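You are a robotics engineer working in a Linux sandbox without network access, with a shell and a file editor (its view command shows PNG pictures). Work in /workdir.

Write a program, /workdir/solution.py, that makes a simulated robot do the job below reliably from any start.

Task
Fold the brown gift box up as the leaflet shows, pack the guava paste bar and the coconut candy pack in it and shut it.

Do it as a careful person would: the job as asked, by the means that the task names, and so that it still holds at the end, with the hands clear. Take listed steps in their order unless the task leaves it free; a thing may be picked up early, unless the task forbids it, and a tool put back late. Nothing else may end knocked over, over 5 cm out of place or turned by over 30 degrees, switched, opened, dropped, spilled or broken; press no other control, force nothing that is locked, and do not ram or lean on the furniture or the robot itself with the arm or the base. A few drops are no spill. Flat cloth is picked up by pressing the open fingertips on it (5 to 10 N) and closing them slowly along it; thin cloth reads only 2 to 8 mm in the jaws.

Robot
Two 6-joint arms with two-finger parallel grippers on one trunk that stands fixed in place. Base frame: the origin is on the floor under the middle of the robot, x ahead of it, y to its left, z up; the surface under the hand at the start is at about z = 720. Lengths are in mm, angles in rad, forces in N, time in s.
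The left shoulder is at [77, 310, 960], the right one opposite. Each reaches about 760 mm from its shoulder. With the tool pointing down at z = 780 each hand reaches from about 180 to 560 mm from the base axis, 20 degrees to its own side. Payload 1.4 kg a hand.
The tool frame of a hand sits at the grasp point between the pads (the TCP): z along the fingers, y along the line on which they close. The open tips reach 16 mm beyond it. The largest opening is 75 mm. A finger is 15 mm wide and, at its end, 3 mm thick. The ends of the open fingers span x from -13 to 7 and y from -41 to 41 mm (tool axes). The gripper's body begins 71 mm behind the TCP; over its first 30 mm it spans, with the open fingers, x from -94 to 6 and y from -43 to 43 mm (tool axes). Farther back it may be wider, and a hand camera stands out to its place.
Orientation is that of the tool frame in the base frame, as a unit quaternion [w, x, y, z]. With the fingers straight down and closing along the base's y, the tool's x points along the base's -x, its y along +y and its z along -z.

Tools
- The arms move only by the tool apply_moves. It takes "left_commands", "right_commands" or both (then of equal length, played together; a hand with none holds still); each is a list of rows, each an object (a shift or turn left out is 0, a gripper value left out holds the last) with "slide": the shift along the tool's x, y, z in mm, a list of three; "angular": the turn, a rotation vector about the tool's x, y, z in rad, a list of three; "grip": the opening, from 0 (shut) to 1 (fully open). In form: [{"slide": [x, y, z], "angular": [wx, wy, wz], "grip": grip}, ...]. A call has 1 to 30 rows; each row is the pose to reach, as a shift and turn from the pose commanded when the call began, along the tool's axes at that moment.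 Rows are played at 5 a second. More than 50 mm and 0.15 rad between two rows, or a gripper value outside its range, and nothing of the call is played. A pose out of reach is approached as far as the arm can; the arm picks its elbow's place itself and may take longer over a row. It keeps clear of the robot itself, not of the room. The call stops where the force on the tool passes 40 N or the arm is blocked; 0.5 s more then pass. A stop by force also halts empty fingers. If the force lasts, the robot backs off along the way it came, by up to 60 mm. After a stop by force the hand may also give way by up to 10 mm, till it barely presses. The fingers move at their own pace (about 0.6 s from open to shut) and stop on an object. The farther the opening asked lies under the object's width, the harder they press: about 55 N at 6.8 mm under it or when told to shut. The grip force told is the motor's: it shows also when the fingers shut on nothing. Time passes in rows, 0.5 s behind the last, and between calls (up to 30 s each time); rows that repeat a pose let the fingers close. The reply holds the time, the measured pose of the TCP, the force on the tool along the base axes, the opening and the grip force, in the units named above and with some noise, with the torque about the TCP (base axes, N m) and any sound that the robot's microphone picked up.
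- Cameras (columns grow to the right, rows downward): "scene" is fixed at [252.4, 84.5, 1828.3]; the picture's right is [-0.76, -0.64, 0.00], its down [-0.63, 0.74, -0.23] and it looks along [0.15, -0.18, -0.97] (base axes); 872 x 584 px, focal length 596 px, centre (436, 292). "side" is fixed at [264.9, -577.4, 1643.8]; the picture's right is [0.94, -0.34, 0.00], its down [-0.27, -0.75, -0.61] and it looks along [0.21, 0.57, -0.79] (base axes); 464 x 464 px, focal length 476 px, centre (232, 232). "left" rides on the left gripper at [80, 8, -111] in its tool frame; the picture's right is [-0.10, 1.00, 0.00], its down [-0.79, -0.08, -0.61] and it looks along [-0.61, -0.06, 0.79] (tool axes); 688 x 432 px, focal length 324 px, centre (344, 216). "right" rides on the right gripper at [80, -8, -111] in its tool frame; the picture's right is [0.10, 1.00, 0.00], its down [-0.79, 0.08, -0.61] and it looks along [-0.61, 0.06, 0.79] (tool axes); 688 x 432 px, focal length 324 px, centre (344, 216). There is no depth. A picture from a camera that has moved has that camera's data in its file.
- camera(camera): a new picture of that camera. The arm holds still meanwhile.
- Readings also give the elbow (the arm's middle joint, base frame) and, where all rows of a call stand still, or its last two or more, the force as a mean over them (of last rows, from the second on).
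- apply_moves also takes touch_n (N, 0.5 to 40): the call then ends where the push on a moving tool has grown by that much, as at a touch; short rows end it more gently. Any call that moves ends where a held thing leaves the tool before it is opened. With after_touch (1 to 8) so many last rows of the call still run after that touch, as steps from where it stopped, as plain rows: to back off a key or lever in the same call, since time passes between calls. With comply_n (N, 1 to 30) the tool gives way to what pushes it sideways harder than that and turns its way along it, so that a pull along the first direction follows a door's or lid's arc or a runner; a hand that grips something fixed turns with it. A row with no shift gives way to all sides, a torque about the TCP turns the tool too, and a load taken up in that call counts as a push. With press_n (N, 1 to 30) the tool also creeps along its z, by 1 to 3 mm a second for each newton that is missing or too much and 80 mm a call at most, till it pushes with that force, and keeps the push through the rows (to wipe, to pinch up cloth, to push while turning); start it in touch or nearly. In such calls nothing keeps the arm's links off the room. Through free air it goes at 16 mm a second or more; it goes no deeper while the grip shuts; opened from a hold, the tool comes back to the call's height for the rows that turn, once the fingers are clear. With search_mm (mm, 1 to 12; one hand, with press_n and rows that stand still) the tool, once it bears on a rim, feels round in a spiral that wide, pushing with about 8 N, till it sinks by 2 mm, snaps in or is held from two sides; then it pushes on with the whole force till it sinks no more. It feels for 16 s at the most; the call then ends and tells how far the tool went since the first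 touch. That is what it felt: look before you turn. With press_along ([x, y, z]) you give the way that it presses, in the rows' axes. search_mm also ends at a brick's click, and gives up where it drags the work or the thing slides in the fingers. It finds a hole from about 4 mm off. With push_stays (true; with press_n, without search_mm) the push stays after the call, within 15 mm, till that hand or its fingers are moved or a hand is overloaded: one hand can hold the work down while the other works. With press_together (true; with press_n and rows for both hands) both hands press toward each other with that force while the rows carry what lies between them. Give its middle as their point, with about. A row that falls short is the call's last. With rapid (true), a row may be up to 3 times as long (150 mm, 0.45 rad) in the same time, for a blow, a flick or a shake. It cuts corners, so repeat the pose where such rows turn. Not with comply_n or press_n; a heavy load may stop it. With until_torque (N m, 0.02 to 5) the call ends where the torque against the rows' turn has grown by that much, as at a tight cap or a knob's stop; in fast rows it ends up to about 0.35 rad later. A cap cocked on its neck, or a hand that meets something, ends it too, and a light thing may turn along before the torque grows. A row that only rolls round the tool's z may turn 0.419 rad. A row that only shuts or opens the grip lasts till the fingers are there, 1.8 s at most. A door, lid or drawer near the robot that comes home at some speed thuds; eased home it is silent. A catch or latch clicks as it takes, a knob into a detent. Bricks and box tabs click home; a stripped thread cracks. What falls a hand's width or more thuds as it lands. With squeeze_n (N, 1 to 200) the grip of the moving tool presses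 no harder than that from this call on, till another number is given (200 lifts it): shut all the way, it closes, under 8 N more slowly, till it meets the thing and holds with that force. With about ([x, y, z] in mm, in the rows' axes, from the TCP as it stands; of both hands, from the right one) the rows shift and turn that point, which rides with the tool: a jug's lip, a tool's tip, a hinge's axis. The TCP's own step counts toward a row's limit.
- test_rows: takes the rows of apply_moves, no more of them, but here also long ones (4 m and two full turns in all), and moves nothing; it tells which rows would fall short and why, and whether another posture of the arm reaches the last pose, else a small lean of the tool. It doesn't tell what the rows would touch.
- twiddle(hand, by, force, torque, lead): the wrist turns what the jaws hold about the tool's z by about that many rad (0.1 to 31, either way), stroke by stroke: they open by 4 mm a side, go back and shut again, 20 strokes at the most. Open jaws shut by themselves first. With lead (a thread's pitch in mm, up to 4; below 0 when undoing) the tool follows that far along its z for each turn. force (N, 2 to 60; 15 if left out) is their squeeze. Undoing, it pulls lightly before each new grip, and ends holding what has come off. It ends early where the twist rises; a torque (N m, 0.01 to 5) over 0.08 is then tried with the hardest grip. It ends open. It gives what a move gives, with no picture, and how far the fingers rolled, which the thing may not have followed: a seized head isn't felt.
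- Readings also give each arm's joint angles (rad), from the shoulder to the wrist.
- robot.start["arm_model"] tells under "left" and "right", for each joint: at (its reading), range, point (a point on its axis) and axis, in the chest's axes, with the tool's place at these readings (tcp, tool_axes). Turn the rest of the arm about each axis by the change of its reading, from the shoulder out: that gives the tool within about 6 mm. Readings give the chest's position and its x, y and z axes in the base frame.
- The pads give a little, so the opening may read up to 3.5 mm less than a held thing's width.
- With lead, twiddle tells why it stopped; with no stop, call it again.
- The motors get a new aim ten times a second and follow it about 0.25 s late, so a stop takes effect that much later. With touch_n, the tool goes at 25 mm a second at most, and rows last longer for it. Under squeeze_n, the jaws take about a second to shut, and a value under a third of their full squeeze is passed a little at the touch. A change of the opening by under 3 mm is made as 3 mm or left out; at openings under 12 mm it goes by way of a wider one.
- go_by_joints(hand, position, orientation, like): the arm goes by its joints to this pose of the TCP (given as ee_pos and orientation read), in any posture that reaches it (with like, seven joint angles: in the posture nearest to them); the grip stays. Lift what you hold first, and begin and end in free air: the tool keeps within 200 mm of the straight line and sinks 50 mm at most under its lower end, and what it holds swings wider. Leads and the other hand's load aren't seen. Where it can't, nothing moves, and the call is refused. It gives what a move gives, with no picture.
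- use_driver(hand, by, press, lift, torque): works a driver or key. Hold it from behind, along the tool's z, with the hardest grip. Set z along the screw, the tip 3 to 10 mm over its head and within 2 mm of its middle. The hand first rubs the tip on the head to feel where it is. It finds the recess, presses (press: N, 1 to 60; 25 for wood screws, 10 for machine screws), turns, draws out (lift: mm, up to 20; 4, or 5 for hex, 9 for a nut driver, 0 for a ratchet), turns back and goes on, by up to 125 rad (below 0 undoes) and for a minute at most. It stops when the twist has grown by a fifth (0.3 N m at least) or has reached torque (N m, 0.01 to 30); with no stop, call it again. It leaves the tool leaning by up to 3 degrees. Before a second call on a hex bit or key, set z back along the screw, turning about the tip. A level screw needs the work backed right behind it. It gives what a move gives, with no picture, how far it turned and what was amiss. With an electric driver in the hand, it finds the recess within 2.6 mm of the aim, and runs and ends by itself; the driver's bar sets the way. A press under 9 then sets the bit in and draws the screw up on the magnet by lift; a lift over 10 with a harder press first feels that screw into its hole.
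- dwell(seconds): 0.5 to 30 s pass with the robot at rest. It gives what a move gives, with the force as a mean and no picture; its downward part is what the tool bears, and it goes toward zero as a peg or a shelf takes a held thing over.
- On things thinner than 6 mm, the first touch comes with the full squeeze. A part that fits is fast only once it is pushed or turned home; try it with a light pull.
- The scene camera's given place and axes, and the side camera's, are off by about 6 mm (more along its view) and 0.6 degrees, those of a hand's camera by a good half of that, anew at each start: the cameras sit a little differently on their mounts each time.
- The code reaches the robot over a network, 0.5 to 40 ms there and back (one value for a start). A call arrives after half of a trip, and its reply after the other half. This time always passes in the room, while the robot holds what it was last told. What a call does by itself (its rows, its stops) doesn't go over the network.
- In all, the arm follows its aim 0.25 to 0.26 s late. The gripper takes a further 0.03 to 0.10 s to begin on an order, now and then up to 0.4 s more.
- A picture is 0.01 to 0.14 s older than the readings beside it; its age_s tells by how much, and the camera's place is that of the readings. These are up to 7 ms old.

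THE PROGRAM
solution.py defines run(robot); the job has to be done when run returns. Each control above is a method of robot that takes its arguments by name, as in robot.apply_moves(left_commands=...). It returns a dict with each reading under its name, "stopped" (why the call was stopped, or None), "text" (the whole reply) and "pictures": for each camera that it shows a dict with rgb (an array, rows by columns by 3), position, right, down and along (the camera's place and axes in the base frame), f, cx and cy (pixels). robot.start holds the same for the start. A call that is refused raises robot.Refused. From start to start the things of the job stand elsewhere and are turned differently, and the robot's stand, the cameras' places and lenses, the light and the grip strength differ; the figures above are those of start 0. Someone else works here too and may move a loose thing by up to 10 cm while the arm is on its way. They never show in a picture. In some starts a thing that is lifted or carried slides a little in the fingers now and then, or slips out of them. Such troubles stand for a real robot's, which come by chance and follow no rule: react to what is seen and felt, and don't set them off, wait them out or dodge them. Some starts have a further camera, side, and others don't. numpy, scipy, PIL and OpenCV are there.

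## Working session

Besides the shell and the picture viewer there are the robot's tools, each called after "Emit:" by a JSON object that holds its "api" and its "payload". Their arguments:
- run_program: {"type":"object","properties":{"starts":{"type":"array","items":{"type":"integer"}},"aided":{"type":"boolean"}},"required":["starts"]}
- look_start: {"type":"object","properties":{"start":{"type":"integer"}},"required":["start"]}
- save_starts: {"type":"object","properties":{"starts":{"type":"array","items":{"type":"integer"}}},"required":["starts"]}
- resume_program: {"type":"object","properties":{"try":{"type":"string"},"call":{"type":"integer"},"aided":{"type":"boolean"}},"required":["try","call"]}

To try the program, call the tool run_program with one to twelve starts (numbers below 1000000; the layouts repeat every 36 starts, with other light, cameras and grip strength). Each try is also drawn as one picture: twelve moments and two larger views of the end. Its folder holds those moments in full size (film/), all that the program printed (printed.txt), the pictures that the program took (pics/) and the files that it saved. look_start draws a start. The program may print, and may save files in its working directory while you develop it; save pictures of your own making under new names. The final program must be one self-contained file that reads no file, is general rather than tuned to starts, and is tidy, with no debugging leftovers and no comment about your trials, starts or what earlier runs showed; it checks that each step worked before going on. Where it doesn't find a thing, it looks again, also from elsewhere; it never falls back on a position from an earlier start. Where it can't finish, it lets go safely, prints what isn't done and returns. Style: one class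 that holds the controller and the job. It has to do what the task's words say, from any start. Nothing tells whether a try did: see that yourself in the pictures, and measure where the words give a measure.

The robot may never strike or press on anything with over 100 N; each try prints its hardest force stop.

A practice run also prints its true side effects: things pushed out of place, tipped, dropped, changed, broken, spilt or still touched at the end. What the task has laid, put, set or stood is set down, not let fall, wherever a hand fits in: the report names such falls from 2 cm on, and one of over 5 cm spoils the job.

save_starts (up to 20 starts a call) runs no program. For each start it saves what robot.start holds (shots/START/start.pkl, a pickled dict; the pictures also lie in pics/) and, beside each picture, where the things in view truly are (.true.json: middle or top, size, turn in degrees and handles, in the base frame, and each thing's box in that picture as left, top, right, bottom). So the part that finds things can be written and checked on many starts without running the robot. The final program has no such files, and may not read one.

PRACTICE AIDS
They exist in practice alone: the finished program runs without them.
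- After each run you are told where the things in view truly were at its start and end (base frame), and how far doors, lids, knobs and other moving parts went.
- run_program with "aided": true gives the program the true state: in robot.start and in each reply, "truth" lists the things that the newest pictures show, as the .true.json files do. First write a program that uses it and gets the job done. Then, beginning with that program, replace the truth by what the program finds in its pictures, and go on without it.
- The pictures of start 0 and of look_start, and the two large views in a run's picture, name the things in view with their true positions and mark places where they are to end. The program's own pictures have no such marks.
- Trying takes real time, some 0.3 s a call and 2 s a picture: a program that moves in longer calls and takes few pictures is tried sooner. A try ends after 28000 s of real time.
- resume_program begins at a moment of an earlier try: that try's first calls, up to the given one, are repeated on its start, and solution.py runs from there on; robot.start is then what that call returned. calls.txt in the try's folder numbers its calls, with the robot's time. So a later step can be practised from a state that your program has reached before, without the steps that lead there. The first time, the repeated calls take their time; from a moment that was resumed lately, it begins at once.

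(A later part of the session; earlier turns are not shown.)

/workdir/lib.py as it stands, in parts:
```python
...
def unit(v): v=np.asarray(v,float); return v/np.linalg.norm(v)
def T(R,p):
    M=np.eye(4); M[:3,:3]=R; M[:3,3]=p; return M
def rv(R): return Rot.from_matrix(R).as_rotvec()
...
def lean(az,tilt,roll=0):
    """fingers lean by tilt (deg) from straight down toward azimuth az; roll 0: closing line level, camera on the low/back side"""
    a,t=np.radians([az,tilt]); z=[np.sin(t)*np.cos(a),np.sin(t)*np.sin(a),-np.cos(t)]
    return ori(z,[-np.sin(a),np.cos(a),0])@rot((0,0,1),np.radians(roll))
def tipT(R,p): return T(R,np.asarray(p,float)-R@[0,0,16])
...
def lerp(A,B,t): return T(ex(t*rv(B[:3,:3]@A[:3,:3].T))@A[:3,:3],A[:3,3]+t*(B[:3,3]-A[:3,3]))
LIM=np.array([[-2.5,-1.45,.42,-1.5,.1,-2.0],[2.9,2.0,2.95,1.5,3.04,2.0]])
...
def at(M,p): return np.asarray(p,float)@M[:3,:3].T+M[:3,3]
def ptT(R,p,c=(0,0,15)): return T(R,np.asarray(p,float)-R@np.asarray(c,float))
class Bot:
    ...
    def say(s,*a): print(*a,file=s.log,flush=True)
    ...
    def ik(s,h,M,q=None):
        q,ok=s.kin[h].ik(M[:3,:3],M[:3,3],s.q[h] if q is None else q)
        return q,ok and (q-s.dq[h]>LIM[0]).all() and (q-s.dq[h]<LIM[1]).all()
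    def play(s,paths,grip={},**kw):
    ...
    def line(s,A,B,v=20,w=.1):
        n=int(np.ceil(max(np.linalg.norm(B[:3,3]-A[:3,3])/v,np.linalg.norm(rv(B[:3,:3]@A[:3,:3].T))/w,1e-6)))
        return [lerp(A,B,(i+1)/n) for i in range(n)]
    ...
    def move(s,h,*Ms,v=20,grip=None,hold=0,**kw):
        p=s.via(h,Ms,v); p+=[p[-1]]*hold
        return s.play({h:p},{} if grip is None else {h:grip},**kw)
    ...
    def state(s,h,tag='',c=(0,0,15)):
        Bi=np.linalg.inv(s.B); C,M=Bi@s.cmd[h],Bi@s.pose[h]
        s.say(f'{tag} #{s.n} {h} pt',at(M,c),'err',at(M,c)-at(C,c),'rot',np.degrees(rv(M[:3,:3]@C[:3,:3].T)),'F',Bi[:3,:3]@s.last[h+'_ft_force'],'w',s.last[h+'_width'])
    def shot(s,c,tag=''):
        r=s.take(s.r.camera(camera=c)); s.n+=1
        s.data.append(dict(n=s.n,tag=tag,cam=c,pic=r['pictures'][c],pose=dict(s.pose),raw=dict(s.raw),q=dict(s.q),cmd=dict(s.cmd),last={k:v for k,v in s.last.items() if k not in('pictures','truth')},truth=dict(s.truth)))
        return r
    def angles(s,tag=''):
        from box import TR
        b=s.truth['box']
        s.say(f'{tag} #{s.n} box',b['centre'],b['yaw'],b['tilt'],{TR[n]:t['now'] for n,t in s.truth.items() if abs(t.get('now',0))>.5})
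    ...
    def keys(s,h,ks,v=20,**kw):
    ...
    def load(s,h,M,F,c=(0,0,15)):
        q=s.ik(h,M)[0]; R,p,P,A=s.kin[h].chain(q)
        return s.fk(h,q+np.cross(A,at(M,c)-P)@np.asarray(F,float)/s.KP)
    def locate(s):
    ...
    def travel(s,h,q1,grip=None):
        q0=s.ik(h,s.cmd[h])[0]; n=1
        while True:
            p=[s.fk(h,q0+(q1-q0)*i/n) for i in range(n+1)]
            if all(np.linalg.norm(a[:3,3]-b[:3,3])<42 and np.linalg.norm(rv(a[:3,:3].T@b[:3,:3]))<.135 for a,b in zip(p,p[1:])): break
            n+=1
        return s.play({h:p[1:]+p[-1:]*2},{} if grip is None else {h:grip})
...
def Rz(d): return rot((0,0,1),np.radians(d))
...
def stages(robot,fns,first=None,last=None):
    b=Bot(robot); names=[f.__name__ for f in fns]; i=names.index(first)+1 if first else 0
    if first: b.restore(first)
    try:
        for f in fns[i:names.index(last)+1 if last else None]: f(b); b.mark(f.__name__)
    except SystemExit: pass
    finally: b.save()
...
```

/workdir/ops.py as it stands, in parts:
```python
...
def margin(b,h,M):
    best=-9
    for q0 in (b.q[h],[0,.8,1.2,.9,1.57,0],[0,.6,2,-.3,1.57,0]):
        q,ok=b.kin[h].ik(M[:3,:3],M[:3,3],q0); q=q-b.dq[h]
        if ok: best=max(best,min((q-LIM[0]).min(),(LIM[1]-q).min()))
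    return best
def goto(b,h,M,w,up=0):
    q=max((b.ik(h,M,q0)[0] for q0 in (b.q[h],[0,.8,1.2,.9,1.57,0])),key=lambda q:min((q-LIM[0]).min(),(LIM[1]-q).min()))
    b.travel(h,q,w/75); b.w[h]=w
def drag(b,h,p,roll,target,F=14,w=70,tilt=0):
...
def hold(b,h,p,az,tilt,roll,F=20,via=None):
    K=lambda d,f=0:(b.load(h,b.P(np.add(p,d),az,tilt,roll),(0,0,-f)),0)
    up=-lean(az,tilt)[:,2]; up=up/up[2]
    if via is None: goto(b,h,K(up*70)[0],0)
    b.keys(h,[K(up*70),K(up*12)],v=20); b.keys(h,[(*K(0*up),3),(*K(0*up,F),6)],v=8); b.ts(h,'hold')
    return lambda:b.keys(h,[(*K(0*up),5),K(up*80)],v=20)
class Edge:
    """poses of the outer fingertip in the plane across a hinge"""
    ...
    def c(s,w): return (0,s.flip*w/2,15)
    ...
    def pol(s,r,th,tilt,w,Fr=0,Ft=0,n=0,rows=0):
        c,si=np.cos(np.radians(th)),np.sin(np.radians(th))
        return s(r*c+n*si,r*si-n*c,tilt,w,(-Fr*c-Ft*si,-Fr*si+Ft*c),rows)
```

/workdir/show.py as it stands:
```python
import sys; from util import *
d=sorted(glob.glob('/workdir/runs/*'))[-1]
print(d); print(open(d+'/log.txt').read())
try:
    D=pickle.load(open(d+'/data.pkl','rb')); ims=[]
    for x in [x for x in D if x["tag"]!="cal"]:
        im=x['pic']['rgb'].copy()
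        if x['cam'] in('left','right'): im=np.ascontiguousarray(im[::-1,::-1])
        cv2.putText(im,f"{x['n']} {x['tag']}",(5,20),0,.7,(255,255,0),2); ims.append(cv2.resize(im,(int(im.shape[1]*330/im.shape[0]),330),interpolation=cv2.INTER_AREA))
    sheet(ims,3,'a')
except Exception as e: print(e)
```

Emit:
{"api": "run_program", "payload": {"starts": [15], "aided": true}}

```text
start 15: the program ran to its end; ended at 14 s after 7 calls; force stops 0; side effects: sweets box right side is still touched; picture: runs/026_start15/film.png
truly, at the start (base frame, mm): brown gift box middle [361.0, -76.0, 721.0], turned -96.0 degrees; guava paste bar middle [310.0, 324.0, 730.0], turned -55.0 degrees; brown gift box inside top [365.0, -77.0, 723.0], turned -96.0 degrees; coconut candy pack middle [317.0, -425.0, 729.0], turned -29.0 degrees; brown gift box left wall top middle [378.0, 78.0, 721.0], turned to -0.0 degrees (shut 90.0, open 0.0); brown gift box left front ear middle [292.0, 40.0, 721.0], turned to -0.0 degrees (shut 90.0, open 0.0); brown gift box left inner wall middle [382.0, 111.0, 721.0], turned to -0.0 degrees (shut 90.0, open 0.0); brown gift box left outer wall middle [374.0, 43.0, 721.0], turned to -0.0 degrees (shut 90.0, open 0.0); brown gift box right outer wall middle [347.0, -195.0, 721.0], turned to -0.0 degrees (shut 90.0, open 0.0); brown gift box right wall top middle [343.0, -230.0, 721.0], turned to -0.0 degrees (shut 90.0, open 0.0); brown gift box right inner wall middle [340.0, -264.0, 721.0], turned to -0.0 degrees (shut 90.0, open 0.0); brown gift box left back ear middle [454.0, 22.0, 721.0], turned to 0.0 degrees (shut 90.0, open 0.0); brown gift box right front ear middle [268.0, -174.0, 721.0], turned to -0.0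 degrees (shut 90.0, open 0.0); brown gift box right back ear middle [430.0, -192.0, 721.0], turned to 0.0 degrees (shut 90.0, open 0.0); brown gift box front wall middle [279.0, -67.0, 721.0], turned to 0.0 degrees (shut 90.0, open 0.0); brown gift box back wall middle [443.0, -85.0, 721.0], turned to -0.0 degrees (shut 90.0, open 0.0)
truly, at the end (base frame, mm): brown gift box middle [358.0, 6.0, 722.0], turned -136.0 degrees; guava paste bar middle [310.0, 324.0, 730.0], turned -55.0 degrees; brown gift box inside top [361.0, 3.0, 723.0], turned -136.0 degrees; coconut candy pack middle [317.0, -425.0, 729.0], turned -29.0 degrees; brown gift box right outer wall middle [272.0, -78.0, 721.0], turned to -0.0 degrees (shut 90.0, open 0.0); brown gift box right wall top middle [247.0, -102.0, 722.0], turned to 0.2 degrees (shut 90.0, open 0.0); brown gift box right front ear middle [224.0, -10.0, 722.0], turned to 0.0 degrees (shut 90.0, open 0.0); brown gift box right inner wall middle [222.0, -125.0, 722.0], turned to 0.0 degrees (shut 90.0, open 0.0); brown gift box right back ear middle [338.0, -128.0, 722.0], turned to 0.0 degrees (shut 90.0, open 0.0); brown gift box front wall middle [301.0, 65.0, 722.0], turned to 0.0 degrees (shut 90.0, open 0.0); brown gift box back wall middle [416.0, -54.0, 722.0], turned to -0.0 degrees (shut 90.0, open 0.0); brown gift box right lid wing middle [400.0, -182.0, 722.0], turned to 0.0 degrees (shut 90.0, open 0.0); brown gift box lid middle [473.0, -113.0, 722.0], turned to 0.0 degrees (shut 90.0, open 0.0); brown gift box left front ear middle [379.0, 139.0, 722.0], turned to 0.0 degrees (shut 90.0, open 0.0); brown gift box left outer wall middle [445.0, 89.0, 722.0], turned to 0.0 degrees (shut 90.0, open 0.0); brown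 gift box left back ear middle [492.0, 22.0, 722.0], turned to 0.0 degrees (shut 90.0, open 0.0)
truly, parts that move: brown gift box left wall top turns from 90 (shut) to 0 (open) degrees: -0 at the start, -0 to -0 on the way, -0 at the end; brown gift box left front ear turns from 90 (shut) to 0 (open) degrees: -0 at the start, -0 to -0 on the way, 0 at the end; brown gift box left inner wall turns from 90 (shut) to 0 (open) degrees: -0 at the start, -0 to -0 on the way, -0 at the end; brown gift box left outer wall turns from 90 (shut) to 0 (open) degrees: -0 at the start, -0 to -0 on the way, 0 at the end; brown gift box right outer wall turns from 90 (shut) to 0 (open) degrees: -0 at the start, -0 to -0 on the way, -0 at the end; brown gift box right wall top turns from 90 (shut) to 0 (open) degrees: -0 at the start, -0 to 0.2 on the way, 0.2 at the end; brown gift box right inner wall turns from 90 (shut) to 0 (open) degrees: -0 at the start, -0 to -0 on the way, 0 at the end; brown gift box left back ear turns from 90 (shut) to 0 (open) degrees: 0 at the start, 0 to 0 on the way, 0 at the end
```

```bash
cd /workdir; python show.py
```

```text
/workdir/runs/026_start15
pressed #5 right pt [119.4  -0.8   2. ] off aim [-0.5 15.1 17.1] push [  0.2   0.  -13.3] w 70.0
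      #5 box [361.0, -76.0, 722.0] -96.0 0 {}
   !! ["right hand out of reach, approached as far as the arm can: row 16 (row 16: the arm would meet the robot's body; short by 7.0 mm and 0.035 rad)"]
```

```bash
cd /workdir; cat > solution.py <<'E'
import sys; sys.path.insert(0,'/workdir')
from ops import *
def test(b):
    b.move('left',tipT(lean(-90,30),(400,400,950)),v=40)
    b.shot('scene','cal'); b.locate(); h='right'
    for name,R,w,F,v,dyaw,d in(('open',lean(0,0),70,10,10,0,(0,-60)),('open',lean(0,0),70,20,10,0,(0,60)),('fast',lean(0,0),70,10,25,0,(0,-60)),('along x',lean(90,0),70,10,10,0,(0,60)),
            ('shut tilt',lean(90,25,90),0,10,10,0,(0,-60)),('lean',lean(0,25),70,10,10,0,(0,60)),('lean back',lean(0,-20),70,10,10,0,(0,-60)),('turn',lean(0,0),70,10,10,30,(0,0)),('turn lean',lean(0,25),70,10,10,-30,(0,0))):
        b.locate(); p=np.r_[b.B[:2,3],723]; c0=b.B[:2,3].copy(); y0=b.yaw
        K=lambda t,z,f=0,mu=0:(b.load(h,ptT(Rz(dyaw*t)@R,p+[d[0]*t,d[1]*t,z]),np.r_[mu*f*np.array(d)/60,-f]),w)
        b.keys(h,[K(0,15)],v=25); b.keys(h,[(*K(0,0),3),(*K(0,0,F),4)],v=6); t0=at(b.pose[h],(0,0,15))
        b.keys(h,[K(0,0,F,.3),(*K(1,0,F,.3),max(60//v,6))],v=v); t1=at(b.pose[h],(0,0,15)); f=b.force(h); b.locate()
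        b.say(name,F,v,'tip',t1-t0,'box',b.B[:2,3]-c0,'yaw %.1f'%(b.yaw-y0),'turned %.1f'%np.degrees(rv(b.pose[h][:3,:3]@R.T)[2]),'force',f)
        b.keys(h,[(*K(1,0),4),K(1,15)],v=15)
    b.keys(h,[K(1,80)],v=25)
    import time; t=time.time()
    for az,tilt,roll in((0,0,0),(90,0,0),(180,0,0),(0,30,0),(60,30,90),(90,45,90),(90,45,0)):
        row=[]
        for y in(100,0,-100,-200):
            res='-'
            for x in range(380,140,-20):
                M=ptT(lean(az,tilt,roll),(x,y,725)); 
                if margin(b,h,M)<0: res+='j'; break
                D=np.linalg.inv(b.rcmd[h])@M; r=b.r.test_rows(right_commands=[{'slide':D[:3,3].tolist(),'angular':rv(D[:3,:3]).tolist()}])
                if 'body' in r['text'] or 'itself' in r['text']: res+='b'; break
                if 'short' in r['text'] and x==380 and y==100: b.say(r['text'][:300])
                res=str(x)
            row.append(res)
        b.say(az,tilt,roll,row)
    b.say(r['text'][:400],time.time()-t)
def run(robot): stages(robot,[test])
E
```

```text
(no output)
```

Emit:
{"api": "run_program", "payload": {"starts": [15], "aided": true}}

```text
start 15: the program ran to its end; ended at 4 s after 2 calls; force stops 0; side effects: none; picture: runs/027_start15/film.png
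truly, at the start (base frame, mm): brown gift box middle [361.0, -76.0, 721.0], turned -96.0 degrees; guava paste bar middle [310.0, 324.0, 730.0], turned -55.0 degrees; brown gift box inside top [365.0, -77.0, 723.0], turned -96.0 degrees; coconut candy pack middle [317.0, -425.0, 729.0], turned -29.0 degrees; brown gift box left wall top middle [378.0, 78.0, 721.0], turned to -0.0 degrees (shut 90.0, open 0.0); brown gift box left front ear middle [292.0, 40.0, 721.0], turned to -0.0 degrees (shut 90.0, open 0.0); brown gift box left inner wall middle [382.0, 111.0, 721.0], turned to -0.0 degrees (shut 90.0, open 0.0); brown gift box left outer wall middle [374.0, 43.0, 721.0], turned to -0.0 degrees (shut 90.0, open 0.0); brown gift box right outer wall middle [347.0, -195.0, 721.0], turned to -0.0 degrees (shut 90.0, open 0.0); brown gift box right wall top middle [343.0, -230.0, 721.0], turned to -0.0 degrees (shut 90.0, open 0.0); brown gift box right inner wall middle [340.0, -264.0, 721.0], turned to -0.0 degrees (shut 90.0, open 0.0); brown gift box left back ear middle [454.0, 22.0, 721.0], turned to 0.0 degrees (shut 90.0, open 0.0); brown gift box right front ear middle [268.0, -174.0, 721.0], turned to -0.0 degrees (shut 90.0, open 0.0); brown gift box right back ear middle [430.0, -192.0, 721.0], turned to 0.0 degrees (shut 90.0, open 0.0); brown gift box front wall middle [279.0, -67.0, 721.0], turned to 0.0 degrees (shut 90.0, open 0.0); brown gift box back wall middle [443.0, -85.0, 721.0], turned to -0.0 degrees (shut 90.0, open 0.0)
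truly, at the end (base frame, mm): brown gift box middle [361.0, -76.0, 721.0], turned -96.0 degrees; guava paste bar middle [310.0, 324.0, 730.0], turned -55.0 degrees; brown gift box inside top [365.0, -77.0, 723.0], turned -96.0 degrees; coconut candy pack middle [317.0, -425.0, 729.0], turned -29.0 degrees; brown gift box right outer wall middle [347.0, -195.0, 721.0], turned to -0.0 degrees (shut 90.0, open 0.0); brown gift box right wall top middle [343.0, -230.0, 721.0], turned to -0.0 degrees (shut 90.0, open 0.0); brown gift box right inner wall middle [340.0, -264.0, 721.0], turned to -0.0 degrees (shut 90.0, open 0.0); brown gift box right front ear middle [268.0, -174.0, 721.0], turned to -0.0 degrees (shut 90.0, open 0.0); brown gift box right back ear middle [430.0, -192.0, 721.0], turned to 0.0 degrees (shut 90.0, open 0.0); brown gift box front wall middle [279.0, -67.0, 721.0], turned to 0.0 degrees (shut 90.0, open 0.0); brown gift box back wall middle [443.0, -85.0, 721.0], turned to -0.0 degrees (shut 90.0, open 0.0); brown gift box right lid wing middle [513.0, -194.0, 721.0], turned to 0.0 degrees (shut 90.0, open 0.0); brown gift box lid middle [524.0, -95.0, 721.0], turned to -0.0 degrees (shut 90.0, open 0.0); brown gift box left outer wall middle [374.0, 43.0, 721.0], turned to -0.0 degrees (shut 90.0, open 0.0); brown gift box left front ear middle [292.0, 40.0, 721.0], turned to -0.0 degrees (shut 90.0, open 0.0); brown gift box left back ear middle [454.0, 22.0, 721.0], turned to 0.0 degrees (shut 90.0, open 0.0)
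truly, parts that move: brown gift box left wall top turns from 90 (shut) to 0 (open) degrees: -0 at the start, -0 to -0 on the way, -0 at the end; brown gift box left front ear turns from 90 (shut) to 0 (open) degrees: -0 at the start, -0 to -0 on the way, -0 at the end; brown gift box left inner wall turns from 90 (shut) to 0 (open) degrees: -0 at the start, -0 to -0 on the way, -0 at the end; brown gift box left outer wall turns from 90 (shut) to 0 (open) degrees: -0 at the start, -0 to -0 on the way, -0 at the end; brown gift box right outer wall turns from 90 (shut) to 0 (open) degrees: -0 at the start, -0 to -0 on the way, -0 at the end; brown gift box right wall top turns from 90 (shut) to 0 (open) degrees: -0 at the start, -0 to -0 on the way, -0 at the end; brown gift box right inner wall turns from 90 (shut) to 0 (open) degrees: -0 at the start, -0 to -0 on the way, -0 at the end; brown gift box left back ear turns from 90 (shut) to 0 (open) degrees: 0 at the start, 0 to 0 on the way, 0 at the end
```

```bash
cd /workdir; python show.py
```

```text
/workdir/runs/027_start15
   IK? left [400.  408.  963.9] [-0.43, 0.44, 1.37, 1.58, 1.1, -2.06]
   !! ['left hand out of reach, approached as far as the arm can: row 18 (row 18: joint 4, 6 at its end (1 is at the shoulder); short by 8.0 mm and 0.052 rad)']
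```

```bash
cd /workdir; sed -i 's/(400,400,950)/(400,330,900)/' solution.py
```

```text
(no output)
```

Emit:
{"api": "run_program", "payload": {"starts": [15], "aided": true}}

```text
start 15: the program ran to its end; ended at 80 s after 198 calls; force stops 0; side effects: none; picture: runs/028_start15/film.png
truly, at the start (base frame, mm): brown gift box middle [361.0, -76.0, 721.0], turned -96.0 degrees; guava paste bar middle [310.0, 324.0, 730.0], turned -55.0 degrees; brown gift box inside top [365.0, -77.0, 723.0], turned -96.0 degrees; coconut candy pack middle [317.0, -425.0, 729.0], turned -29.0 degrees; brown gift box left wall top middle [378.0, 78.0, 721.0], turned to -0.0 degrees (shut 90.0, open 0.0); brown gift box left front ear middle [292.0, 40.0, 721.0], turned to -0.0 degrees (shut 90.0, open 0.0); brown gift box left inner wall middle [382.0, 111.0, 721.0], turned to -0.0 degrees (shut 90.0, open 0.0); brown gift box left outer wall middle [374.0, 43.0, 721.0], turned to -0.0 degrees (shut 90.0, open 0.0); brown gift box right outer wall middle [347.0, -195.0, 721.0], turned to -0.0 degrees (shut 90.0, open 0.0); brown gift box right wall top middle [343.0, -230.0, 721.0], turned to -0.0 degrees (shut 90.0, open 0.0); brown gift box right inner wall middle [340.0, -264.0, 721.0], turned to -0.0 degrees (shut 90.0, open 0.0); brown gift box left back ear middle [454.0, 22.0, 721.0], turned to 0.0 degrees (shut 90.0, open 0.0); brown gift box right front ear middle [268.0, -174.0, 721.0], turned to -0.0 degrees (shut 90.0, open 0.0); brown gift box right back ear middle [430.0, -192.0, 721.0], turned to 0.0 degrees (shut 90.0, open 0.0); brown gift box front wall middle [279.0, -67.0, 721.0], turned to 0.0 degrees (shut 90.0, open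 0.0); brown gift box back wall middle [443.0, -85.0, 721.0], turned to -0.0 degrees (shut 90.0, open 0.0)
truly, at the end (base frame, mm): brown gift box middle [365.0, -121.0, 722.0], turned -93.0 degrees; guava paste bar middle [310.0, 324.0, 730.0], turned -55.0 degrees; brown gift box inside top [369.0, -121.0, 723.0], turned -93.0 degrees; coconut candy pack middle [317.0, -425.0, 729.0], turned -29.0 degrees; brown gift box front wall middle [283.0, -116.0, 722.0], turned to 0.1 degrees (shut 90.0, open 0.0); brown gift box back wall middle [448.0, -126.0, 722.0], turned to -0.0 degrees (shut 90.0, open 0.0); brown gift box left outer wall middle [372.0, -1.0, 722.0], turned to 0.0 degrees (shut 90.0, open 0.0); brown gift box right outer wall middle [359.0, -241.0, 722.0], turned to 0.0 degrees (shut 90.0, open 0.0); brown gift box left front ear middle [290.0, -9.0, 722.0], turned to 0.0 degrees (shut 90.0, open 0.0); brown gift box right front ear middle [278.0, -224.0, 722.0], turned to 0.0 degrees (shut 90.0, open 0.0); brown gift box left back ear middle [453.0, -18.0, 722.0], turned to 0.0 degrees (shut 90.0, open 0.0); brown gift box right back ear middle [441.0, -233.0, 722.0], turned to 0.0 degrees (shut 90.0, open 0.0); brown gift box left wall top middle [374.0, 34.0, 722.0], turned to -0.0 degrees (shut 90.0, open 0.0); brown gift box right wall top middle [357.0, -276.0, 722.0], turned to -0.0 degrees (shut 90.0, open 0.0); brown gift box lid middle [530.0, -130.0, 721.0], turned to 0.0 degrees (shut 90.0, open 0.0); brown gift box left inner wall middle [376.0, 68.0, 722.0], turned to 0.0 degrees (shut 90.0, open 0.0)
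truly, parts that move: brown gift box left wall top turns from 90 (shut) to 0 (open) degrees: -0 at the start, -0 to -0 on the way, -0 at the end; brown gift box left front ear turns from 90 (shut) to 0 (open) degrees: -0 at the start, -0 to -0 on the way, 0 at the end; brown gift box left inner wall turns from 90 (shut) to 0 (open) degrees: -0 at the start, -0 to -0 on the way, 0 at the end; brown gift box left outer wall turns from 90 (shut) to 0 (open) degrees: -0 at the start, -0 to -0 on the way, 0 at the end; brown gift box right outer wall turns from 90 (shut) to 0 (open) degrees: -0 at the start, -0 to -0 on the way, 0 at the end; brown gift box right wall top turns from 90 (shut) to 0 (open) degrees: -0 at the start, -0 to -0 on the way, -0 at the end; brown gift box right inner wall turns from 90 (shut) to 0 (open) degrees: -0 at the start, -0 to -0 on the way, 0 at the end; brown gift box left back ear turns from 90 (shut) to 0 (open) degrees: 0 at the start, 0 to 0 on the way, 0 at the end
```

```bash
cd /workdir; python show.py
```

```text
/workdir/runs/028_start15
open 10 10 tip [  3.2 -56.1   0.3] box [ -0.6 -42.2] yaw 1.6 turned -0.2 force [-0.1 -3.  -9.5]
open 20 10 tip [ 3.6 58.2 -0.4] box [ 3.  50.4] yaw -1.2 turned 0.1 force [ -0.3   6.  -19. ]
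fast 10 25 tip [  1.6 -56.8   0.6] box [ -0.6 -44. ] yaw 1.5 turned -0.0 force [-0.1 -3.  -9.5]
along x 10 10 tip [ 0.8 49.6  0. ] box [ 1.4 37. ] yaw -0.3 turned -0.8 force [-0.6  4.1 -9.3]
shut tilt 10 10 tip [  1.1 -53.5   0.3] box [  0.6 -45.2] yaw 1.3 turned 0.2 force [ 0.1 -4.7 -8.5]
lean 10 10 tip [-0.6 52.8  1.4] box [ 0.4 43. ] yaw -2.3 turned -0.8 force [  1.1   3.9 -13.2]
lean back 10 10 tip [  4.4 -54.7   0.6] box [  0.2 -46.6] yaw 1.4 turned -0.5 force [ -0.5  -3.1 -10.6]
turn 10 10 tip [ 3.6  0.6 -0.2] box [0.4 0.2] yaw 0.9 turned 29.2 force [-0.3 -0.  -9.3]
turn lean 10 10 tip [-12.8   1.2   0.5] box [0. 0.] yaw 0.0 turned -29.2 force [  2.9  -1.2 -14.4]
right hand would fall short: row 1 (row 1: the arm can't take that pose from this posture; short by 4.0 mm and 0.017 rad; no clear posture reaches the last pose from here; it does with the tool turned by [0.262, 0.0, 0.0] rad about the base axes)
0 0 0 ['280b', '280b', '280b', '280b']
90 0 0 ['-j', '240b', '240b', '240b']
180 0 0 ['-j', '-j', '-j', '-j']
0 30 0 ['340b', '340b', '340b', '340b']
60 30 90 ['300b', '300b', '300b', '300b']
90 45 90 ['280b', '280b', '280b', '280b']
90 45 0 ['240b', '240b', '240b', '240b']
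right hand would fall short: row 1 (row 1: the arm would meet the robot's body; short by 131.0 mm and 1.431 rad; no clear posture reaches the last pose from here; it does with the tool turned by [-0.192, 0.14, 0.14] rad about the base axes) 13.78579306602478
== mark test call 39

max() iterable argument is empty
```

```bash
cd /workdir; cat >> ops.py <<'E'
BULK=np.array([(83,0,-119,24),(-86,35,-70,10),(-86,-35,-70,10),(-2,35,-70,10),(-2,-35,-70,10),(-44,0,-170,33),(-90,0,-166,33),(0,0,15,6)],float)
def solve(b,h,M):
    best=(-9,None)
    for q0 in ([0,.8,1.2,.9,1.57,0],[0,.6,2,-.3,1.57,0]):
        q,ok=b.kin[h].ik(M[:3,:3],M[:3,3],q0); r=q-b.dq[h]
        if ok: best=max(best,(min((r-LIM[0]).min(),(LIM[1]-r).min()),q),key=lambda t:t[0])
        if best[0]>0: break
    return best
def room(b,h,M):
    p=at(M,BULK[:,:3]); return min(solve(b,h,M)[0]*200,(p[:,0]-BULK[:,3]).min()-175)
def both(b,ks,v=20,**kw):
    n=len(next(iter(ks.values()))); P={h:[] for h in ks}; G={h:[] for h in ks}; A=dict(b.cmd)
    for i in range(n):
        m=max(max(len(b.line(A[h],k[i][0],v)),k[i][2] if len(k[i])>2 else 1) for h,k in ks.items())
        for h,k in ks.items():
            P[h]+=[lerp(A[h],k[i][0],(j+1)/m) for j in range(m)]; G[h]+=[k[i][1]/75]*m; A[h]=k[i][0]; b.w[h]=k[i][1]
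    return b.play(P,G,**kw)
SPOTS=[(s*x,y) for s in(1,-1) for x,y in((108,-82),(108,82),(120,0),(102,166),(188,0))]+[(0,242)]
def boxT(x,y,yaw): return T(Rz(yaw),(x,y,720))
def stroke(b,target,edge=200,F=10):
    p0=np.r_[b.B[:2,3],b.yaw]; d=np.array(target)-p0; d[2]=(d[2]+180)%360-180; d*=min(1,50/abs(d[2]))
    B=lambda t:boxT(*(p0+t*d)); opts={}
    for h,s in(('left',-1),('right',1)):
        opts[h]=[]
        for p in SPOTS:
            ws=[at(B(t),(*p,3)) for t in(0,.5,1)]
            if min(w[0] for w in ws)<edge+25: continue
            r,R=max(((min(room(b,h,ptT(R,w)) for w in ws[::2]),R) for R in(lean(s*az,t,s*ro) for az,t,ro in((80,22,90),(80,22,0),(40,35,0)))),key=lambda t:min(t[0],40))
            if r>10: opts[h].append((min(r,40),p,R,np.array(ws)))
    l,r=max(((l,r) for l in opts['left'] for r in opts['right']),key=lambda t:min(t[0][0],t[1][0])+min((t[0][3][:,1]-t[1][3][:,1]).min(),220))
    b.say('stroke',l[:2],r[:2],d)
    ch={'left':l,'right':r}
    def K(h,t,z,f=0,mu=0,*n):
        _,p,R,ws=ch[h]; u=at(B(t+.01),(*p,3))-at(B(t),(*p,3))
        return (b.load(h,ptT(R,at(B(t),(*p,3+z))),mu*f*unit(u)-[0,0,f]),0,*n)
    for h in ch: goto(b,h,K(h,0,70)[0],0)
    both(b,{h:[K(h,0,12)] for h in ch},v=20); both(b,{h:[K(h,0,0,0,0,3),K(h,0,0,F,0,3)] for h in ch},v=8)
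    both(b,{h:[K(h,t,0,F,.35) for t in np.linspace(0,1,9)]+[K(h,1,0,F,.35,2)] for h in ch},v=15)
    both(b,{h:[K(h,1,0,0,0,3),K(h,1,70)] for h in ch},v=20)
    b.say('  aimed',p0+d); b.shot('scene','cal'); b.locate(); b.angles('  got')
E
python - <<'E'
s=open('/workdir/ops.py').read()
s=s.replace("""    q=max((b.ik(h,M,q0)[0] for q0 in (b.q[h],[0,.8,1.2,.9,1.57,0])),key=lambda q:min((q-LIM[0]).min(),(LIM[1]-q).min()))
    b.travel(h,q,w/75)""","""    b.travel(h,solve(b,h,M)[1],w/75)""")
open('/workdir/ops.py','w').write(s)
E
cat > solution.py <<'E'
import sys; sys.path.insert(0,'/workdir')
from ops import *
def place(b):
    b.shot('scene','cal'); b.locate()
    for i in range(4):
        stroke(b,(385,10,180))
        if abs(b.yaw%360-180)<6: break
    b.move('right',tipT(lean(90,10,90),(385,-280,820)),v=30); b.shot('scene'); b.locate(); b.angles('placed')
def back(b):
    P=b.P; h='right'
    free=hold(b,'left',(0,-8,3),90,48,-90)
    E=Edge(b,h,'back',0); R=220; c=E.c(60)
    b.keys(h,[E(R+9,60,10,60),E(R+9,20,10,60)],v=25); b.keys(h,[E(R+9,-1.5,10,60),E(R+9,-1.5,10,60,(0,-3),2)],v=5)
    b.keys(h,[E(R-2,-1.5,10,60,(-6,-2),5)]); b.ts(h,'push',c)
    b.keys(h,[E(R-3,8,15,60,(-4.5,0)),E(R-5,30,35,60,(-4,0))],v=5); b.ts(h,'lift',c)
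    b.keys(h,[E(R-7,35,68,60,(-4,0))],v=8); b.ts(h,'tilt',c); b.shot(h,'tilt')
    b.keys(h,[E(175,55,65,60),E(145,100,62,60),E(115,125,62,60)],v=10); b.dwell(3); b.ts(h,'high',c); b.shot(h,'high')
    b.keys(h,[E(165,80,62,60),E(240,50,62,60)],v=20); b.ts(h,'out',c)
    b.keys(h,[E(240,35,63,0,(0,0),4),E(140,30,63,0)]); b.ts(h,'under')
    for p in((120,80),(92,112),(54,78),(33,43)):
        b.track(h,[E(*p,63,0)]); b.ts(h,'plough')
    W=lambda t:E.pol(52,t,63-max(t-70,0)*.3,0,n=3)
    for ts in((60,70,80,90),(100,110,120),(126,132,132)):
        b.track(h,[W(t) for t in ts]); b.ts(h,str(ts[-1])); b.state('left')
    b.dwell(5); b.ts(h,'held'); b.shot('scene','held'); b.shot(h)
    b.keys(h,[W(t) for t in(125,110,95,80,65)]+[E(80,45,63,0),E(150,60,55,0)],v=12); b.angles('rel')
    free(); b.shot('scene'); b.locate(); b.angles('free')
def run(robot): stages(robot,[place,back])
E
```

```text
(no output)
```

Emit:
{"api": "run_program", "payload": {"starts": [15], "aided": true}}

```text
start 15: the program ran to its end; ended at 103 s after 58 calls; force stops 0; side effects: none; picture: runs/029_start15/film.png
truly, at the start (base frame, mm): brown gift box middle [361.0, -76.0, 721.0], turned -96.0 degrees; guava paste bar middle [310.0, 324.0, 730.0], turned -55.0 degrees; brown gift box inside top [365.0, -77.0, 723.0], turned -96.0 degrees; coconut candy pack middle [317.0, -425.0, 729.0], turned -29.0 degrees; brown gift box left wall top middle [378.0, 78.0, 721.0], turned to -0.0 degrees (shut 90.0, open 0.0); brown gift box left front ear middle [292.0, 40.0, 721.0], turned to -0.0 degrees (shut 90.0, open 0.0); brown gift box left inner wall middle [382.0, 111.0, 721.0], turned to -0.0 degrees (shut 90.0, open 0.0); brown gift box left outer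 wall middle [374.0, 43.0, 721.0], turned to -0.0 degrees (shut 90.0, open 0.0); brown gift box right outer wall middle [347.0, -195.0, 721.0], turned to -0.0 degrees (shut 90.0, open 0.0); brown gift box right wall top middle [343.0, -230.0, 721.0], turned to -0.0 degrees (shut 90.0, open 0.0); brown gift box right inner wall middle [340.0, -264.0, 721.0], turned to -0.0 degrees (shut 90.0, open 0.0); brown gift box left back ear middle [454.0, 22.0, 721.0], turned to 0.0 degrees (shut 90.0, open 0.0); brown gift box right front ear middle [268.0, -174.0, 721.0], turned to -0.0 degrees (shut 90.0, open 0.0); brown gift box right back ear middle [430.0, -192.0, 721.0], turned to 0.0 degrees (shut 90.0, open 0.0); brown gift box front wall middle [279.0, -67.0, 721.0], turned to 0.0 degrees (shut 90.0, open 0.0); brown gift box back wall middle [443.0, -85.0, 721.0], turned to -0.0 degrees (shut 90.0, open 0.0)
truly, at the end (base frame, mm): brown gift box middle [386.0, 8.0, 721.0], turned -176.0 degrees; guava paste bar middle [310.0, 324.0, 730.0], turned -55.0 degrees; brown gift box inside top [386.0, 4.0, 723.0], turned -176.0 degrees; coconut candy pack middle [317.0, -425.0, 729.0], turned -29.0 degrees; brown gift box tuck flap middle [401.0, -234.0, 722.0], turned to 1.1 degrees (shut 90.0, open 0.0); brown gift box lid middle [396.0, -156.0, 722.0], turned to -0.2 degrees (shut 90.0, open 0.0); brown gift box front wall middle [380.0, 90.0, 722.0], turned to 0.0 degrees (shut 90.0, open 0.0); brown gift box right lid wing middle [296.0, -162.0, 722.0], turned to 0.0 degrees (shut 90.0, open 0.0); brown gift box left lid wing middle [496.0, -150.0, 722.0], turned to 0.0 degrees (shut 90.0, open 0.0); brown gift box right front ear middle [273.0, 82.0, 722.0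], turned to 0.0 degrees (shut 90.0, open 0.0); brown gift box left front ear middle [488.0, 96.0, 722.0], turned to 0.0 degrees (shut 90.0, open 0.0); brown gift box back wall middle [391.0, -75.0, 722.0], turned to 0.1 degrees (shut 90.0, open 0.0); brown gift box right back ear middle [284.0, -80.0, 722.0], turned to 0.0 degrees (shut 90.0, open 0.0); brown gift box left back ear middle [498.0, -67.0, 722.0], turned to 0.0 degrees (shut 90.0, open 0.0); brown gift box right outer wall middle [266.0, 0.0, 722.0], turned to 0.0 degrees (shut 90.0, open 0.0); brown gift box left outer wall middle [505.0, 16.0, 722.0], turned to 0.0 degrees (shut 90.0, open 0.0)
truly, parts that move: brown gift box left wall top turns from 90 (shut) to 0 (open) degrees: -0 at the start, -0 to -0 on the way, 0 at the end; brown gift box left front ear turns from 90 (shut) to 0 (open) degrees: -0 at the start, -0 to -0 on the way, 0 at the end; brown gift box left inner wall turns from 90 (shut) to 0 (open) degrees: -0 at the start, -0 to -0 on the way, 0 at the end; brown gift box left outer wall turns from 90 (shut) to 0 (open) degrees: -0 at the start, -0 to -0 on the way, 0 at the end; brown gift box right outer wall turns from 90 (shut) to 0 (open) degrees: -0 at the start, -0 to -0 on the way, 0 at the end; brown gift box right wall top turns from 90 (shut) to 0 (open) degrees: -0 at the start, -0 to -0 on the way, 0 at the end; brown gift box right inner wall turns from 90 (shut) to 0 (open) degrees: -0 at the start, -0 to -0 on the way, 0 at the end; brown gift box left back ear turns from 90 (shut) to 0 (open) degrees: 0 at the start, 0 to 0 on the way, 0 at the end
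```

```bash
cd /workdir; python show.py
```

```text
/workdir/runs/029_start15
stroke (40, (-108, -82)) (40, (108, 82)) [ 14.4  51.5 -50. ]
  aimed [ 375.4  -24.5 -146.5]
  got #8 box [366.0, -33.0, 722.0] -135.0 0 {}
stroke (40, (-108, -82)) (40, (102, 166)) [ 19.   42.8 -45.4]
  aimed [ 385.   10. -180.]
  got #15 box [384.0, 2.0, 722.0] -171.0 0 {}
stroke (40, (-108, -82)) (40, (102, 166)) [ 1.4  8.  -9.2]
  aimed [ 385.   10. -180.]
  got #22 box [386.0, 8.0, 722.0] -176.0 0 {}
placed #24 box [386.0, 8.0, 722.0] -176.0 0 {}
== mark place call 24
hold #27 left pt [  3.1 -11.8   0.5] off aim [-33.5  54.5  72.4] push [ -0.1   1.6 -20.1] w 0.0
      #27 box [386.0, 8.0, 721.0] -176.0 0 {}
push #30 right pt [ -0.9 266.6   1.7] off aim [-2.1 26.3  3. ] push [ 0.1 -5.  -2.9] w 60.8
      #30 box [386.0, 8.0, 721.0] -176.0 0 {}
lift #31 right pt [  0.6 265.9  33.4] off aim [-3.  17.1 -3.7] push [ 0.3 -4.1 -0.5] w 60.5
      #31 box [386.0, 8.0, 721.0] -176.0 0 {'back': 4.5, 'lid': 4.6, 'tuck': 1.1}
tilt #32 right pt [  1.1 253.4  43.5] off aim [ 0.3 -0.1  1. ] push [ 0.1 -0.3  0.1] w 60.2
      #32 box [386.0, 8.0, 721.0] -176.0 0 {'tuck': 1.1}
high #35 right pt [  0.8 167.7 124.6] off aim [ 0.8  1.2 -1.9] push [-0.1 -0.1  0.3] w 60.2
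      #35 box [386.0, 8.0, 721.0] -176.0 0 {'tuck': 1.1}
out #37 right pt [ -0.9 291.   53.2] off aim [-0.9 -0.5  1.7] push [ 0.4 -0.  -0.3] w 60.2
      #37 box [386.0, 8.0, 721.0] -176.0 0 {'tuck': 1.1}
under #38 right pt [  1.3 192.6  29.6] off aim [ 1.3  1.1 -1.9] push [-0.1 -0.1  0.1] w 0.0
      #38 box [386.0, 8.0, 721.0] -176.0 0 {'tuck': 1.1}
plough #39 right pt [ -0.1 171.8  81.2] off aim [-0.1  0.3 -0.3] push [ 0.1 -0.1  0.3] w 0.0
      #39 box [386.0, 8.0, 721.0] -176.0 0 {'tuck': 1.1}
plough #40 right pt [  0.1 143.5 113.9] off aim [0.1 0.  0.4] push [-0.3 -0.7  0.2] w 0.0
      #40 box [386.0, 8.0, 721.0] -176.0 0 {'tuck': 1.1}
plough #41 right pt [ -1.3 105.   83.7] off aim [-1.3 -0.5  4.3] push [ 0.1 -1.1 -0.5] w 0.0
      #41 box [386.0, 8.0, 721.0] -176.0 0 {'tuck': 1.1}
plough #42 right pt [ 0.5 83.3 44.9] off aim [ 0.4 -1.2  0.5] push [ 0.4 -0.1 -0.3] w 0.0
      #42 box [386.0, 8.0, 721.0] -176.0 0 {'tuck': 1.1}
90 #46 right pt [-0.6 54.3 54.5] off aim [-0.6 -0.2  1. ] push [-0.2 -0.1 -0.1] w 0.0
      #46 box [386.0, 8.0, 721.0] -176.0 0 {'tuck': 1.1}
 #46 left pt [  3.3 -11.5   0.5] err [-33.3  54.8  72.4] rot [17.2  3.4 -2. ] F [-0.2 -1.2 21.2] w 0.0
120 #49 right pt [-1.1 27.6 49.1] off aim [-1.1 -0.5  1. ] push [0.1 0.7 0.2] w 0.0
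      #49 box [386.0, 8.0, 721.0] -176.0 0 {'tuck': 1.1}
 #49 left pt [  3.3 -11.5   0.5] err [-33.3  54.8  72.4] rot [17.2  3.4 -2. ] F [ 0.9 -0.8 20. ] w 0.0
132 #52 right pt [-0.6 19.6 42.3] off aim [-0.6  0.6  0.1] push [-0. -1. -1.] w 0.0
      #52 box [386.0, 8.0, 721.0] -176.0 0 {'tuck': 1.1}
 #52 left pt [  3.4 -11.4   0.4] err [-33.2  54.9  72.3] rot [17.2  3.4 -2. ] F [-0.1 -0.4 21.1] w 0.0
held #53 right pt [-0.7 18.4 42.9] off aim [-0.7 -0.5  0.7] push [-0.  -0.7 -0.8] w 0.0
      #53 box [386.0, 8.0, 721.0] -176.0 0 {'tuck': 1.1}
rel #56 box [386.0, 8.0, 721.0] -176.0 0 {'tuck': 1.1}
free #58 box [386.0, 8.0, 721.0] -176.0 0 {'tuck': 1.1}
== mark back call 58
```

```bash
cd /workdir; cat >> ops.py <<'E'
def chain(lens,angs):
    a=np.radians(np.cumsum(angs)); return np.dot(lens,np.cos(a)),np.dot(lens,np.sin(a)),np.degrees(a[-1])
def prise(b,h,E,lens,angs,Fr,Ft,tilt=-15,w=45):
    R=sum(lens); c=E.c(w)
    goto(b,h,E(R+9,70,8,w)[0],w); b.keys(h,[E(R+9,15,8,w)],v=25); b.keys(h,[E(R+9,-1.5,8,w),E(R+9,-1.5,8,w,(0,-3),2)],v=5)
    b.keys(h,[E(R-2,-1.5,8,w,(-Fr-2,-2),5)]); b.ts(h,'push',c)
    ks=[]
    for t in np.linspace(0,1,9)[1:]:
        y,z,a=chain(lens,t*np.array(angs)); s,co=np.sin(np.radians(a)),np.cos(np.radians(a)); ft=Ft*t**.5
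        ks.append(E(y-2*co+1.5*s,z-2*s-1.5*co,8+(tilt-8)*t,w,(-Fr*co-ft*s,-Fr*s+ft*co),2))
    b.keys(h,ks,v=10); b.dwell(3); b.ts(h,'prised',c)
    b.keys(h,[E(y+12,z,tilt,w,(0,0),2),E(R+15,z+10,10,w)],v=20); b.angles('  let go')
E
python - <<'E'
s=open('/workdir/solution.py').read()
a=s.index("    E=Edge(b,h,'back',0)"); z=s.index("    for p in((120,80)")
s=s[:a]+"""    E=Edge(b,h,'back',0); prise(b,h,E,(63,99,58),(32,22,5),3,.8)
    b.keys(h,[E(250,60,50,0),E(235,22,63,0),E(150,20,63,0)]); b.ts(h,'under'); b.shot(h,'under')
"""+s[z:].replace("[place,back])","[place,back],'place')")
open('/workdir/solution.py','w').write(s)
E
```

```text
(no output)
```

Emit:
{"api": "resume_program", "payload": {"try": "029_start15", "call": 24, "aided": true}}

```text
start 15: the program ran to its end; ended at 102 s after 32 calls; force stops 0; side effects: none; picture: runs/030_start15/film.png
truly, at the start (base frame, mm): brown gift box middle [361.0, -76.0, 721.0], turned -96.0 degrees; guava paste bar middle [310.0, 324.0, 730.0], turned -55.0 degrees; brown gift box inside top [365.0, -77.0, 723.0], turned -96.0 degrees; coconut candy pack middle [317.0, -425.0, 729.0], turned -29.0 degrees; brown gift box left wall top middle [378.0, 78.0, 721.0], turned to -0.0 degrees (shut 90.0, open 0.0); brown gift box left front ear middle [292.0, 40.0, 721.0], turned to -0.0 degrees (shut 90.0, open 0.0); brown gift box left inner wall middle [382.0, 111.0, 721.0], turned to -0.0 degrees (shut 90.0, open 0.0); brown gift box left outer wall middle [374.0, 43.0, 721.0], turned to -0.0 degrees (shut 90.0, open 0.0); brown gift box right outer wall middle [347.0, -195.0, 721.0], turned to -0.0 degrees (shut 90.0, open 0.0); brown gift box right wall top middle [343.0, -230.0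, 721.0], turned to -0.0 degrees (shut 90.0, open 0.0); brown gift box right inner wall middle [340.0, -264.0, 721.0], turned to -0.0 degrees (shut 90.0, open 0.0); brown gift box left back ear middle [454.0, 22.0, 721.0], turned to 0.0 degrees (shut 90.0, open 0.0); brown gift box right front ear middle [268.0, -174.0, 721.0], turned to -0.0 degrees (shut 90.0, open 0.0); brown gift box right back ear middle [430.0, -192.0, 721.0], turned to 0.0 degrees (shut 90.0, open 0.0); brown gift box front wall middle [279.0, -67.0, 721.0], turned to 0.0 degrees (shut 90.0, open 0.0); brown gift box back wall middle [443.0, -85.0, 721.0], turned to -0.0 degrees (shut 90.0, open 0.0)
truly, at the end (base frame, mm): brown gift box middle [386.0, 8.0, 725.0], turned -176.0 degrees; guava paste bar middle [310.0, 324.0, 730.0], turned -55.0 degrees; brown gift box inside top [386.0, 4.0, 726.0], turned -176.0 degrees; coconut candy pack middle [317.0, -425.0, 729.0], turned -29.0 degrees; brown gift box tuck flap middle [401.0, -234.0, 722.0], turned to 0.4 degrees (shut 90.0, open 0.0); brown gift box lid middle [396.0, -156.0, 722.0], turned to 0.1 degrees (shut 90.0, open 0.0); brown gift box front wall middle [380.0, 90.0, 730.0], turned to 0.1 degrees (shut 90.0, open 0.0); brown gift box right lid wing middle [296.0, -162.0, 722.0], turned to -0.0 degrees (shut 90.0, open 0.0); brown gift box left lid wing middle [496.0, -150.0, 722.0], turned to -0.0 degrees (shut 90.0, open 0.0); brown gift box right front ear middle [273.0, 82.0, 730.0], turned to 0.0 degrees (shut 90.0, open 0.0); brown gift box left front ear middle [488.0, 96.0, 730.0], turned to -0.0 degrees (shut 90.0, open 0.0); brown gift box back wall middle [391.0, -75.0, 722.0], turned to 3.4 degrees (shut 90.0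, open 0.0); brown gift box right back ear middle [283.0, -80.0, 722.0], turned to 0.0 degrees (shut 90.0, open 0.0); brown gift box right outer wall middle [266.0, 0.0, 725.0], turned to 0.0 degrees (shut 90.0, open 0.0); brown gift box left back ear middle [498.0, -67.0, 722.0], turned to 0.0 degrees (shut 90.0, open 0.0); brown gift box left outer wall middle [505.0, 16.0, 725.0], turned to 0.0 degrees (shut 90.0, open 0.0)
truly, parts that move: brown gift box left wall top turns from 90 (shut) to 0 (open) degrees: -0 at the start, -0 to -0 on the way, 0 at the end; brown gift box left front ear turns from 90 (shut) to 0 (open) degrees: -0 at the start, -0 to -0 on the way, -0 at the end; brown gift box left inner wall turns from 90 (shut) to 0 (open) degrees: -0 at the start, -0 to -0 on the way, 0 at the end; brown gift box left outer wall turns from 90 (shut) to 0 (open) degrees: -0 at the start, -0 to -0 on the way, 0 at the end; brown gift box right outer wall turns from 90 (shut) to 0 (open) degrees: -0 at the start, -0 to -0 on the way, 0 at the end; brown gift box right wall top turns from 90 (shut) to 0 (open) degrees: -0 at the start, -0 to -0 on the way, 0 at the end; brown gift box right inner wall turns from 90 (shut) to 0 (open) degrees: -0 at the start, -0 to -0 on the way, 0 at the end; brown gift box left back ear turns from 90 (shut) to 0 (open) degrees: 0 at the start, 0 to 0 on the way, 0 at the end
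```

```bash
cd /workdir; python show.py
```

```text
/workdir/runs/030_start15
hold #27 left pt [  2.5 -11.7   0.3] off aim [-34.1  54.5  72.2] push [ -0.    1.4 -20. ] w 0.0
      #27 box [386.0, 8.0, 721.0] -176.0 0 {}
push #31 right pt [ -1.1 267.3   1.2] off aim [-2.1 21.9  2.9] push [ 0.  -4.2 -2.6] w 45.0
      #31 box [386.0, 8.0, 721.0] -176.0 0 {}
prised #33 right pt [ -2.9 178.7 155.8] off aim [ 0.1 -0.4  1.2] push [ 0.   0.3 -0.5] w 44.5
      #33 box [386.0, 8.0, 721.0] -176.0 0 {'back': 3.3}
  let go #34 box [386.0, 8.0, 721.0] -176.0 0 {'back': 3.3}
under #35 right pt [  1.3 202.3  19.3] off aim [ 1.3  0.8 -2.2] push [-0.7 -0.2  0. ] w 0.0
      #35 box [386.0, 8.0, 721.0] -176.0 0 {'back': 3.3}
plough #37 right pt [  0.1 171.4  81.2] off aim [ 0.1 -0.1 -0.3] push [-0.6 -0.1  0.1] w 0.0
      #37 box [386.0, 8.0, 721.0] -176.0 0 {'back': 3.3}
plough #38 right pt [  0.4 144.2 114. ] off aim [0.4 0.7 0.5] push [-0.2 -0.5  0.1] w 0.0
      #38 box [386.0, 8.0, 721.0] -176.0 0 {'back': 3.3}
plough #39 right pt [ -1.6 105.1  83.6] off aim [-1.7 -0.4  4.1] push [ 0.3 -1.1 -0.4] w 0.0
      #39 box [386.0, 8.0, 721.0] -176.0 0 {'back': 3.3}
plough #40 right pt [ 0.3 83.3 45.5] off aim [ 0.3 -1.2  1. ] push [ 0.3 -0.5 -0.5] w 0.0
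      #40 box [386.0, 8.0, 721.0] -176.0 0 {'back': 3.3}
90 #44 right pt [ 2.1 55.5 52.3] off aim [ 2.1  1.  -1.2] push [0.3 0.7 0.1] w 0.0
      #44 box [386.0, 8.0, 721.0] -176.0 0 {'back': 3.3}
 #44 left pt [  2.6 -11.7   0.3] err [-34.   54.5  72.3] rot [17.4  3.8 -1.9] F [-0.2  0.3 20.5] w 0.0
120 #47 right pt [-1.2 27.3 48.3] off aim [-1.2 -0.8  0.2] push [-0.1  0.5  0.3] w 0.0
      #47 box [386.0, 8.0, 721.0] -176.0 0 {'back': 3.3}
 #47 left pt [  2.6 -11.7   0.3] err [-34.   54.5  72.3] rot [17.4  3.8 -1.9] F [-0.2  0.4 20.7] w 0.0
132 #50 right pt [-0.  19.  42.4] off aim [-0.   0.1  0.2] push [ 0.  -0.4 -0.5] w 0.0
      #50 box [386.0, 8.0, 721.0] -176.0 0 {'back': 3.3}
 #50 left pt [  2.6 -11.7   0.3] err [-34.   54.5  72.3] rot [17.4  3.8 -1.9] F [-0.6 -1.2 20.8] w 0.0
held #51 right pt [-0.  19.  42.4] off aim [-0.   0.1  0.2] push [ 0.  -0.4 -0.5] w 0.0
      #51 box [386.0, 8.0, 721.0] -176.0 0 {'back': 3.3}
rel #54 box [386.0, 8.0, 721.0] -176.0 0 {'back': 3.3}
free #56 box [386.0, 8.0, 725.0] -176.0 3 {'back': 3.4}
== mark back call 56
```

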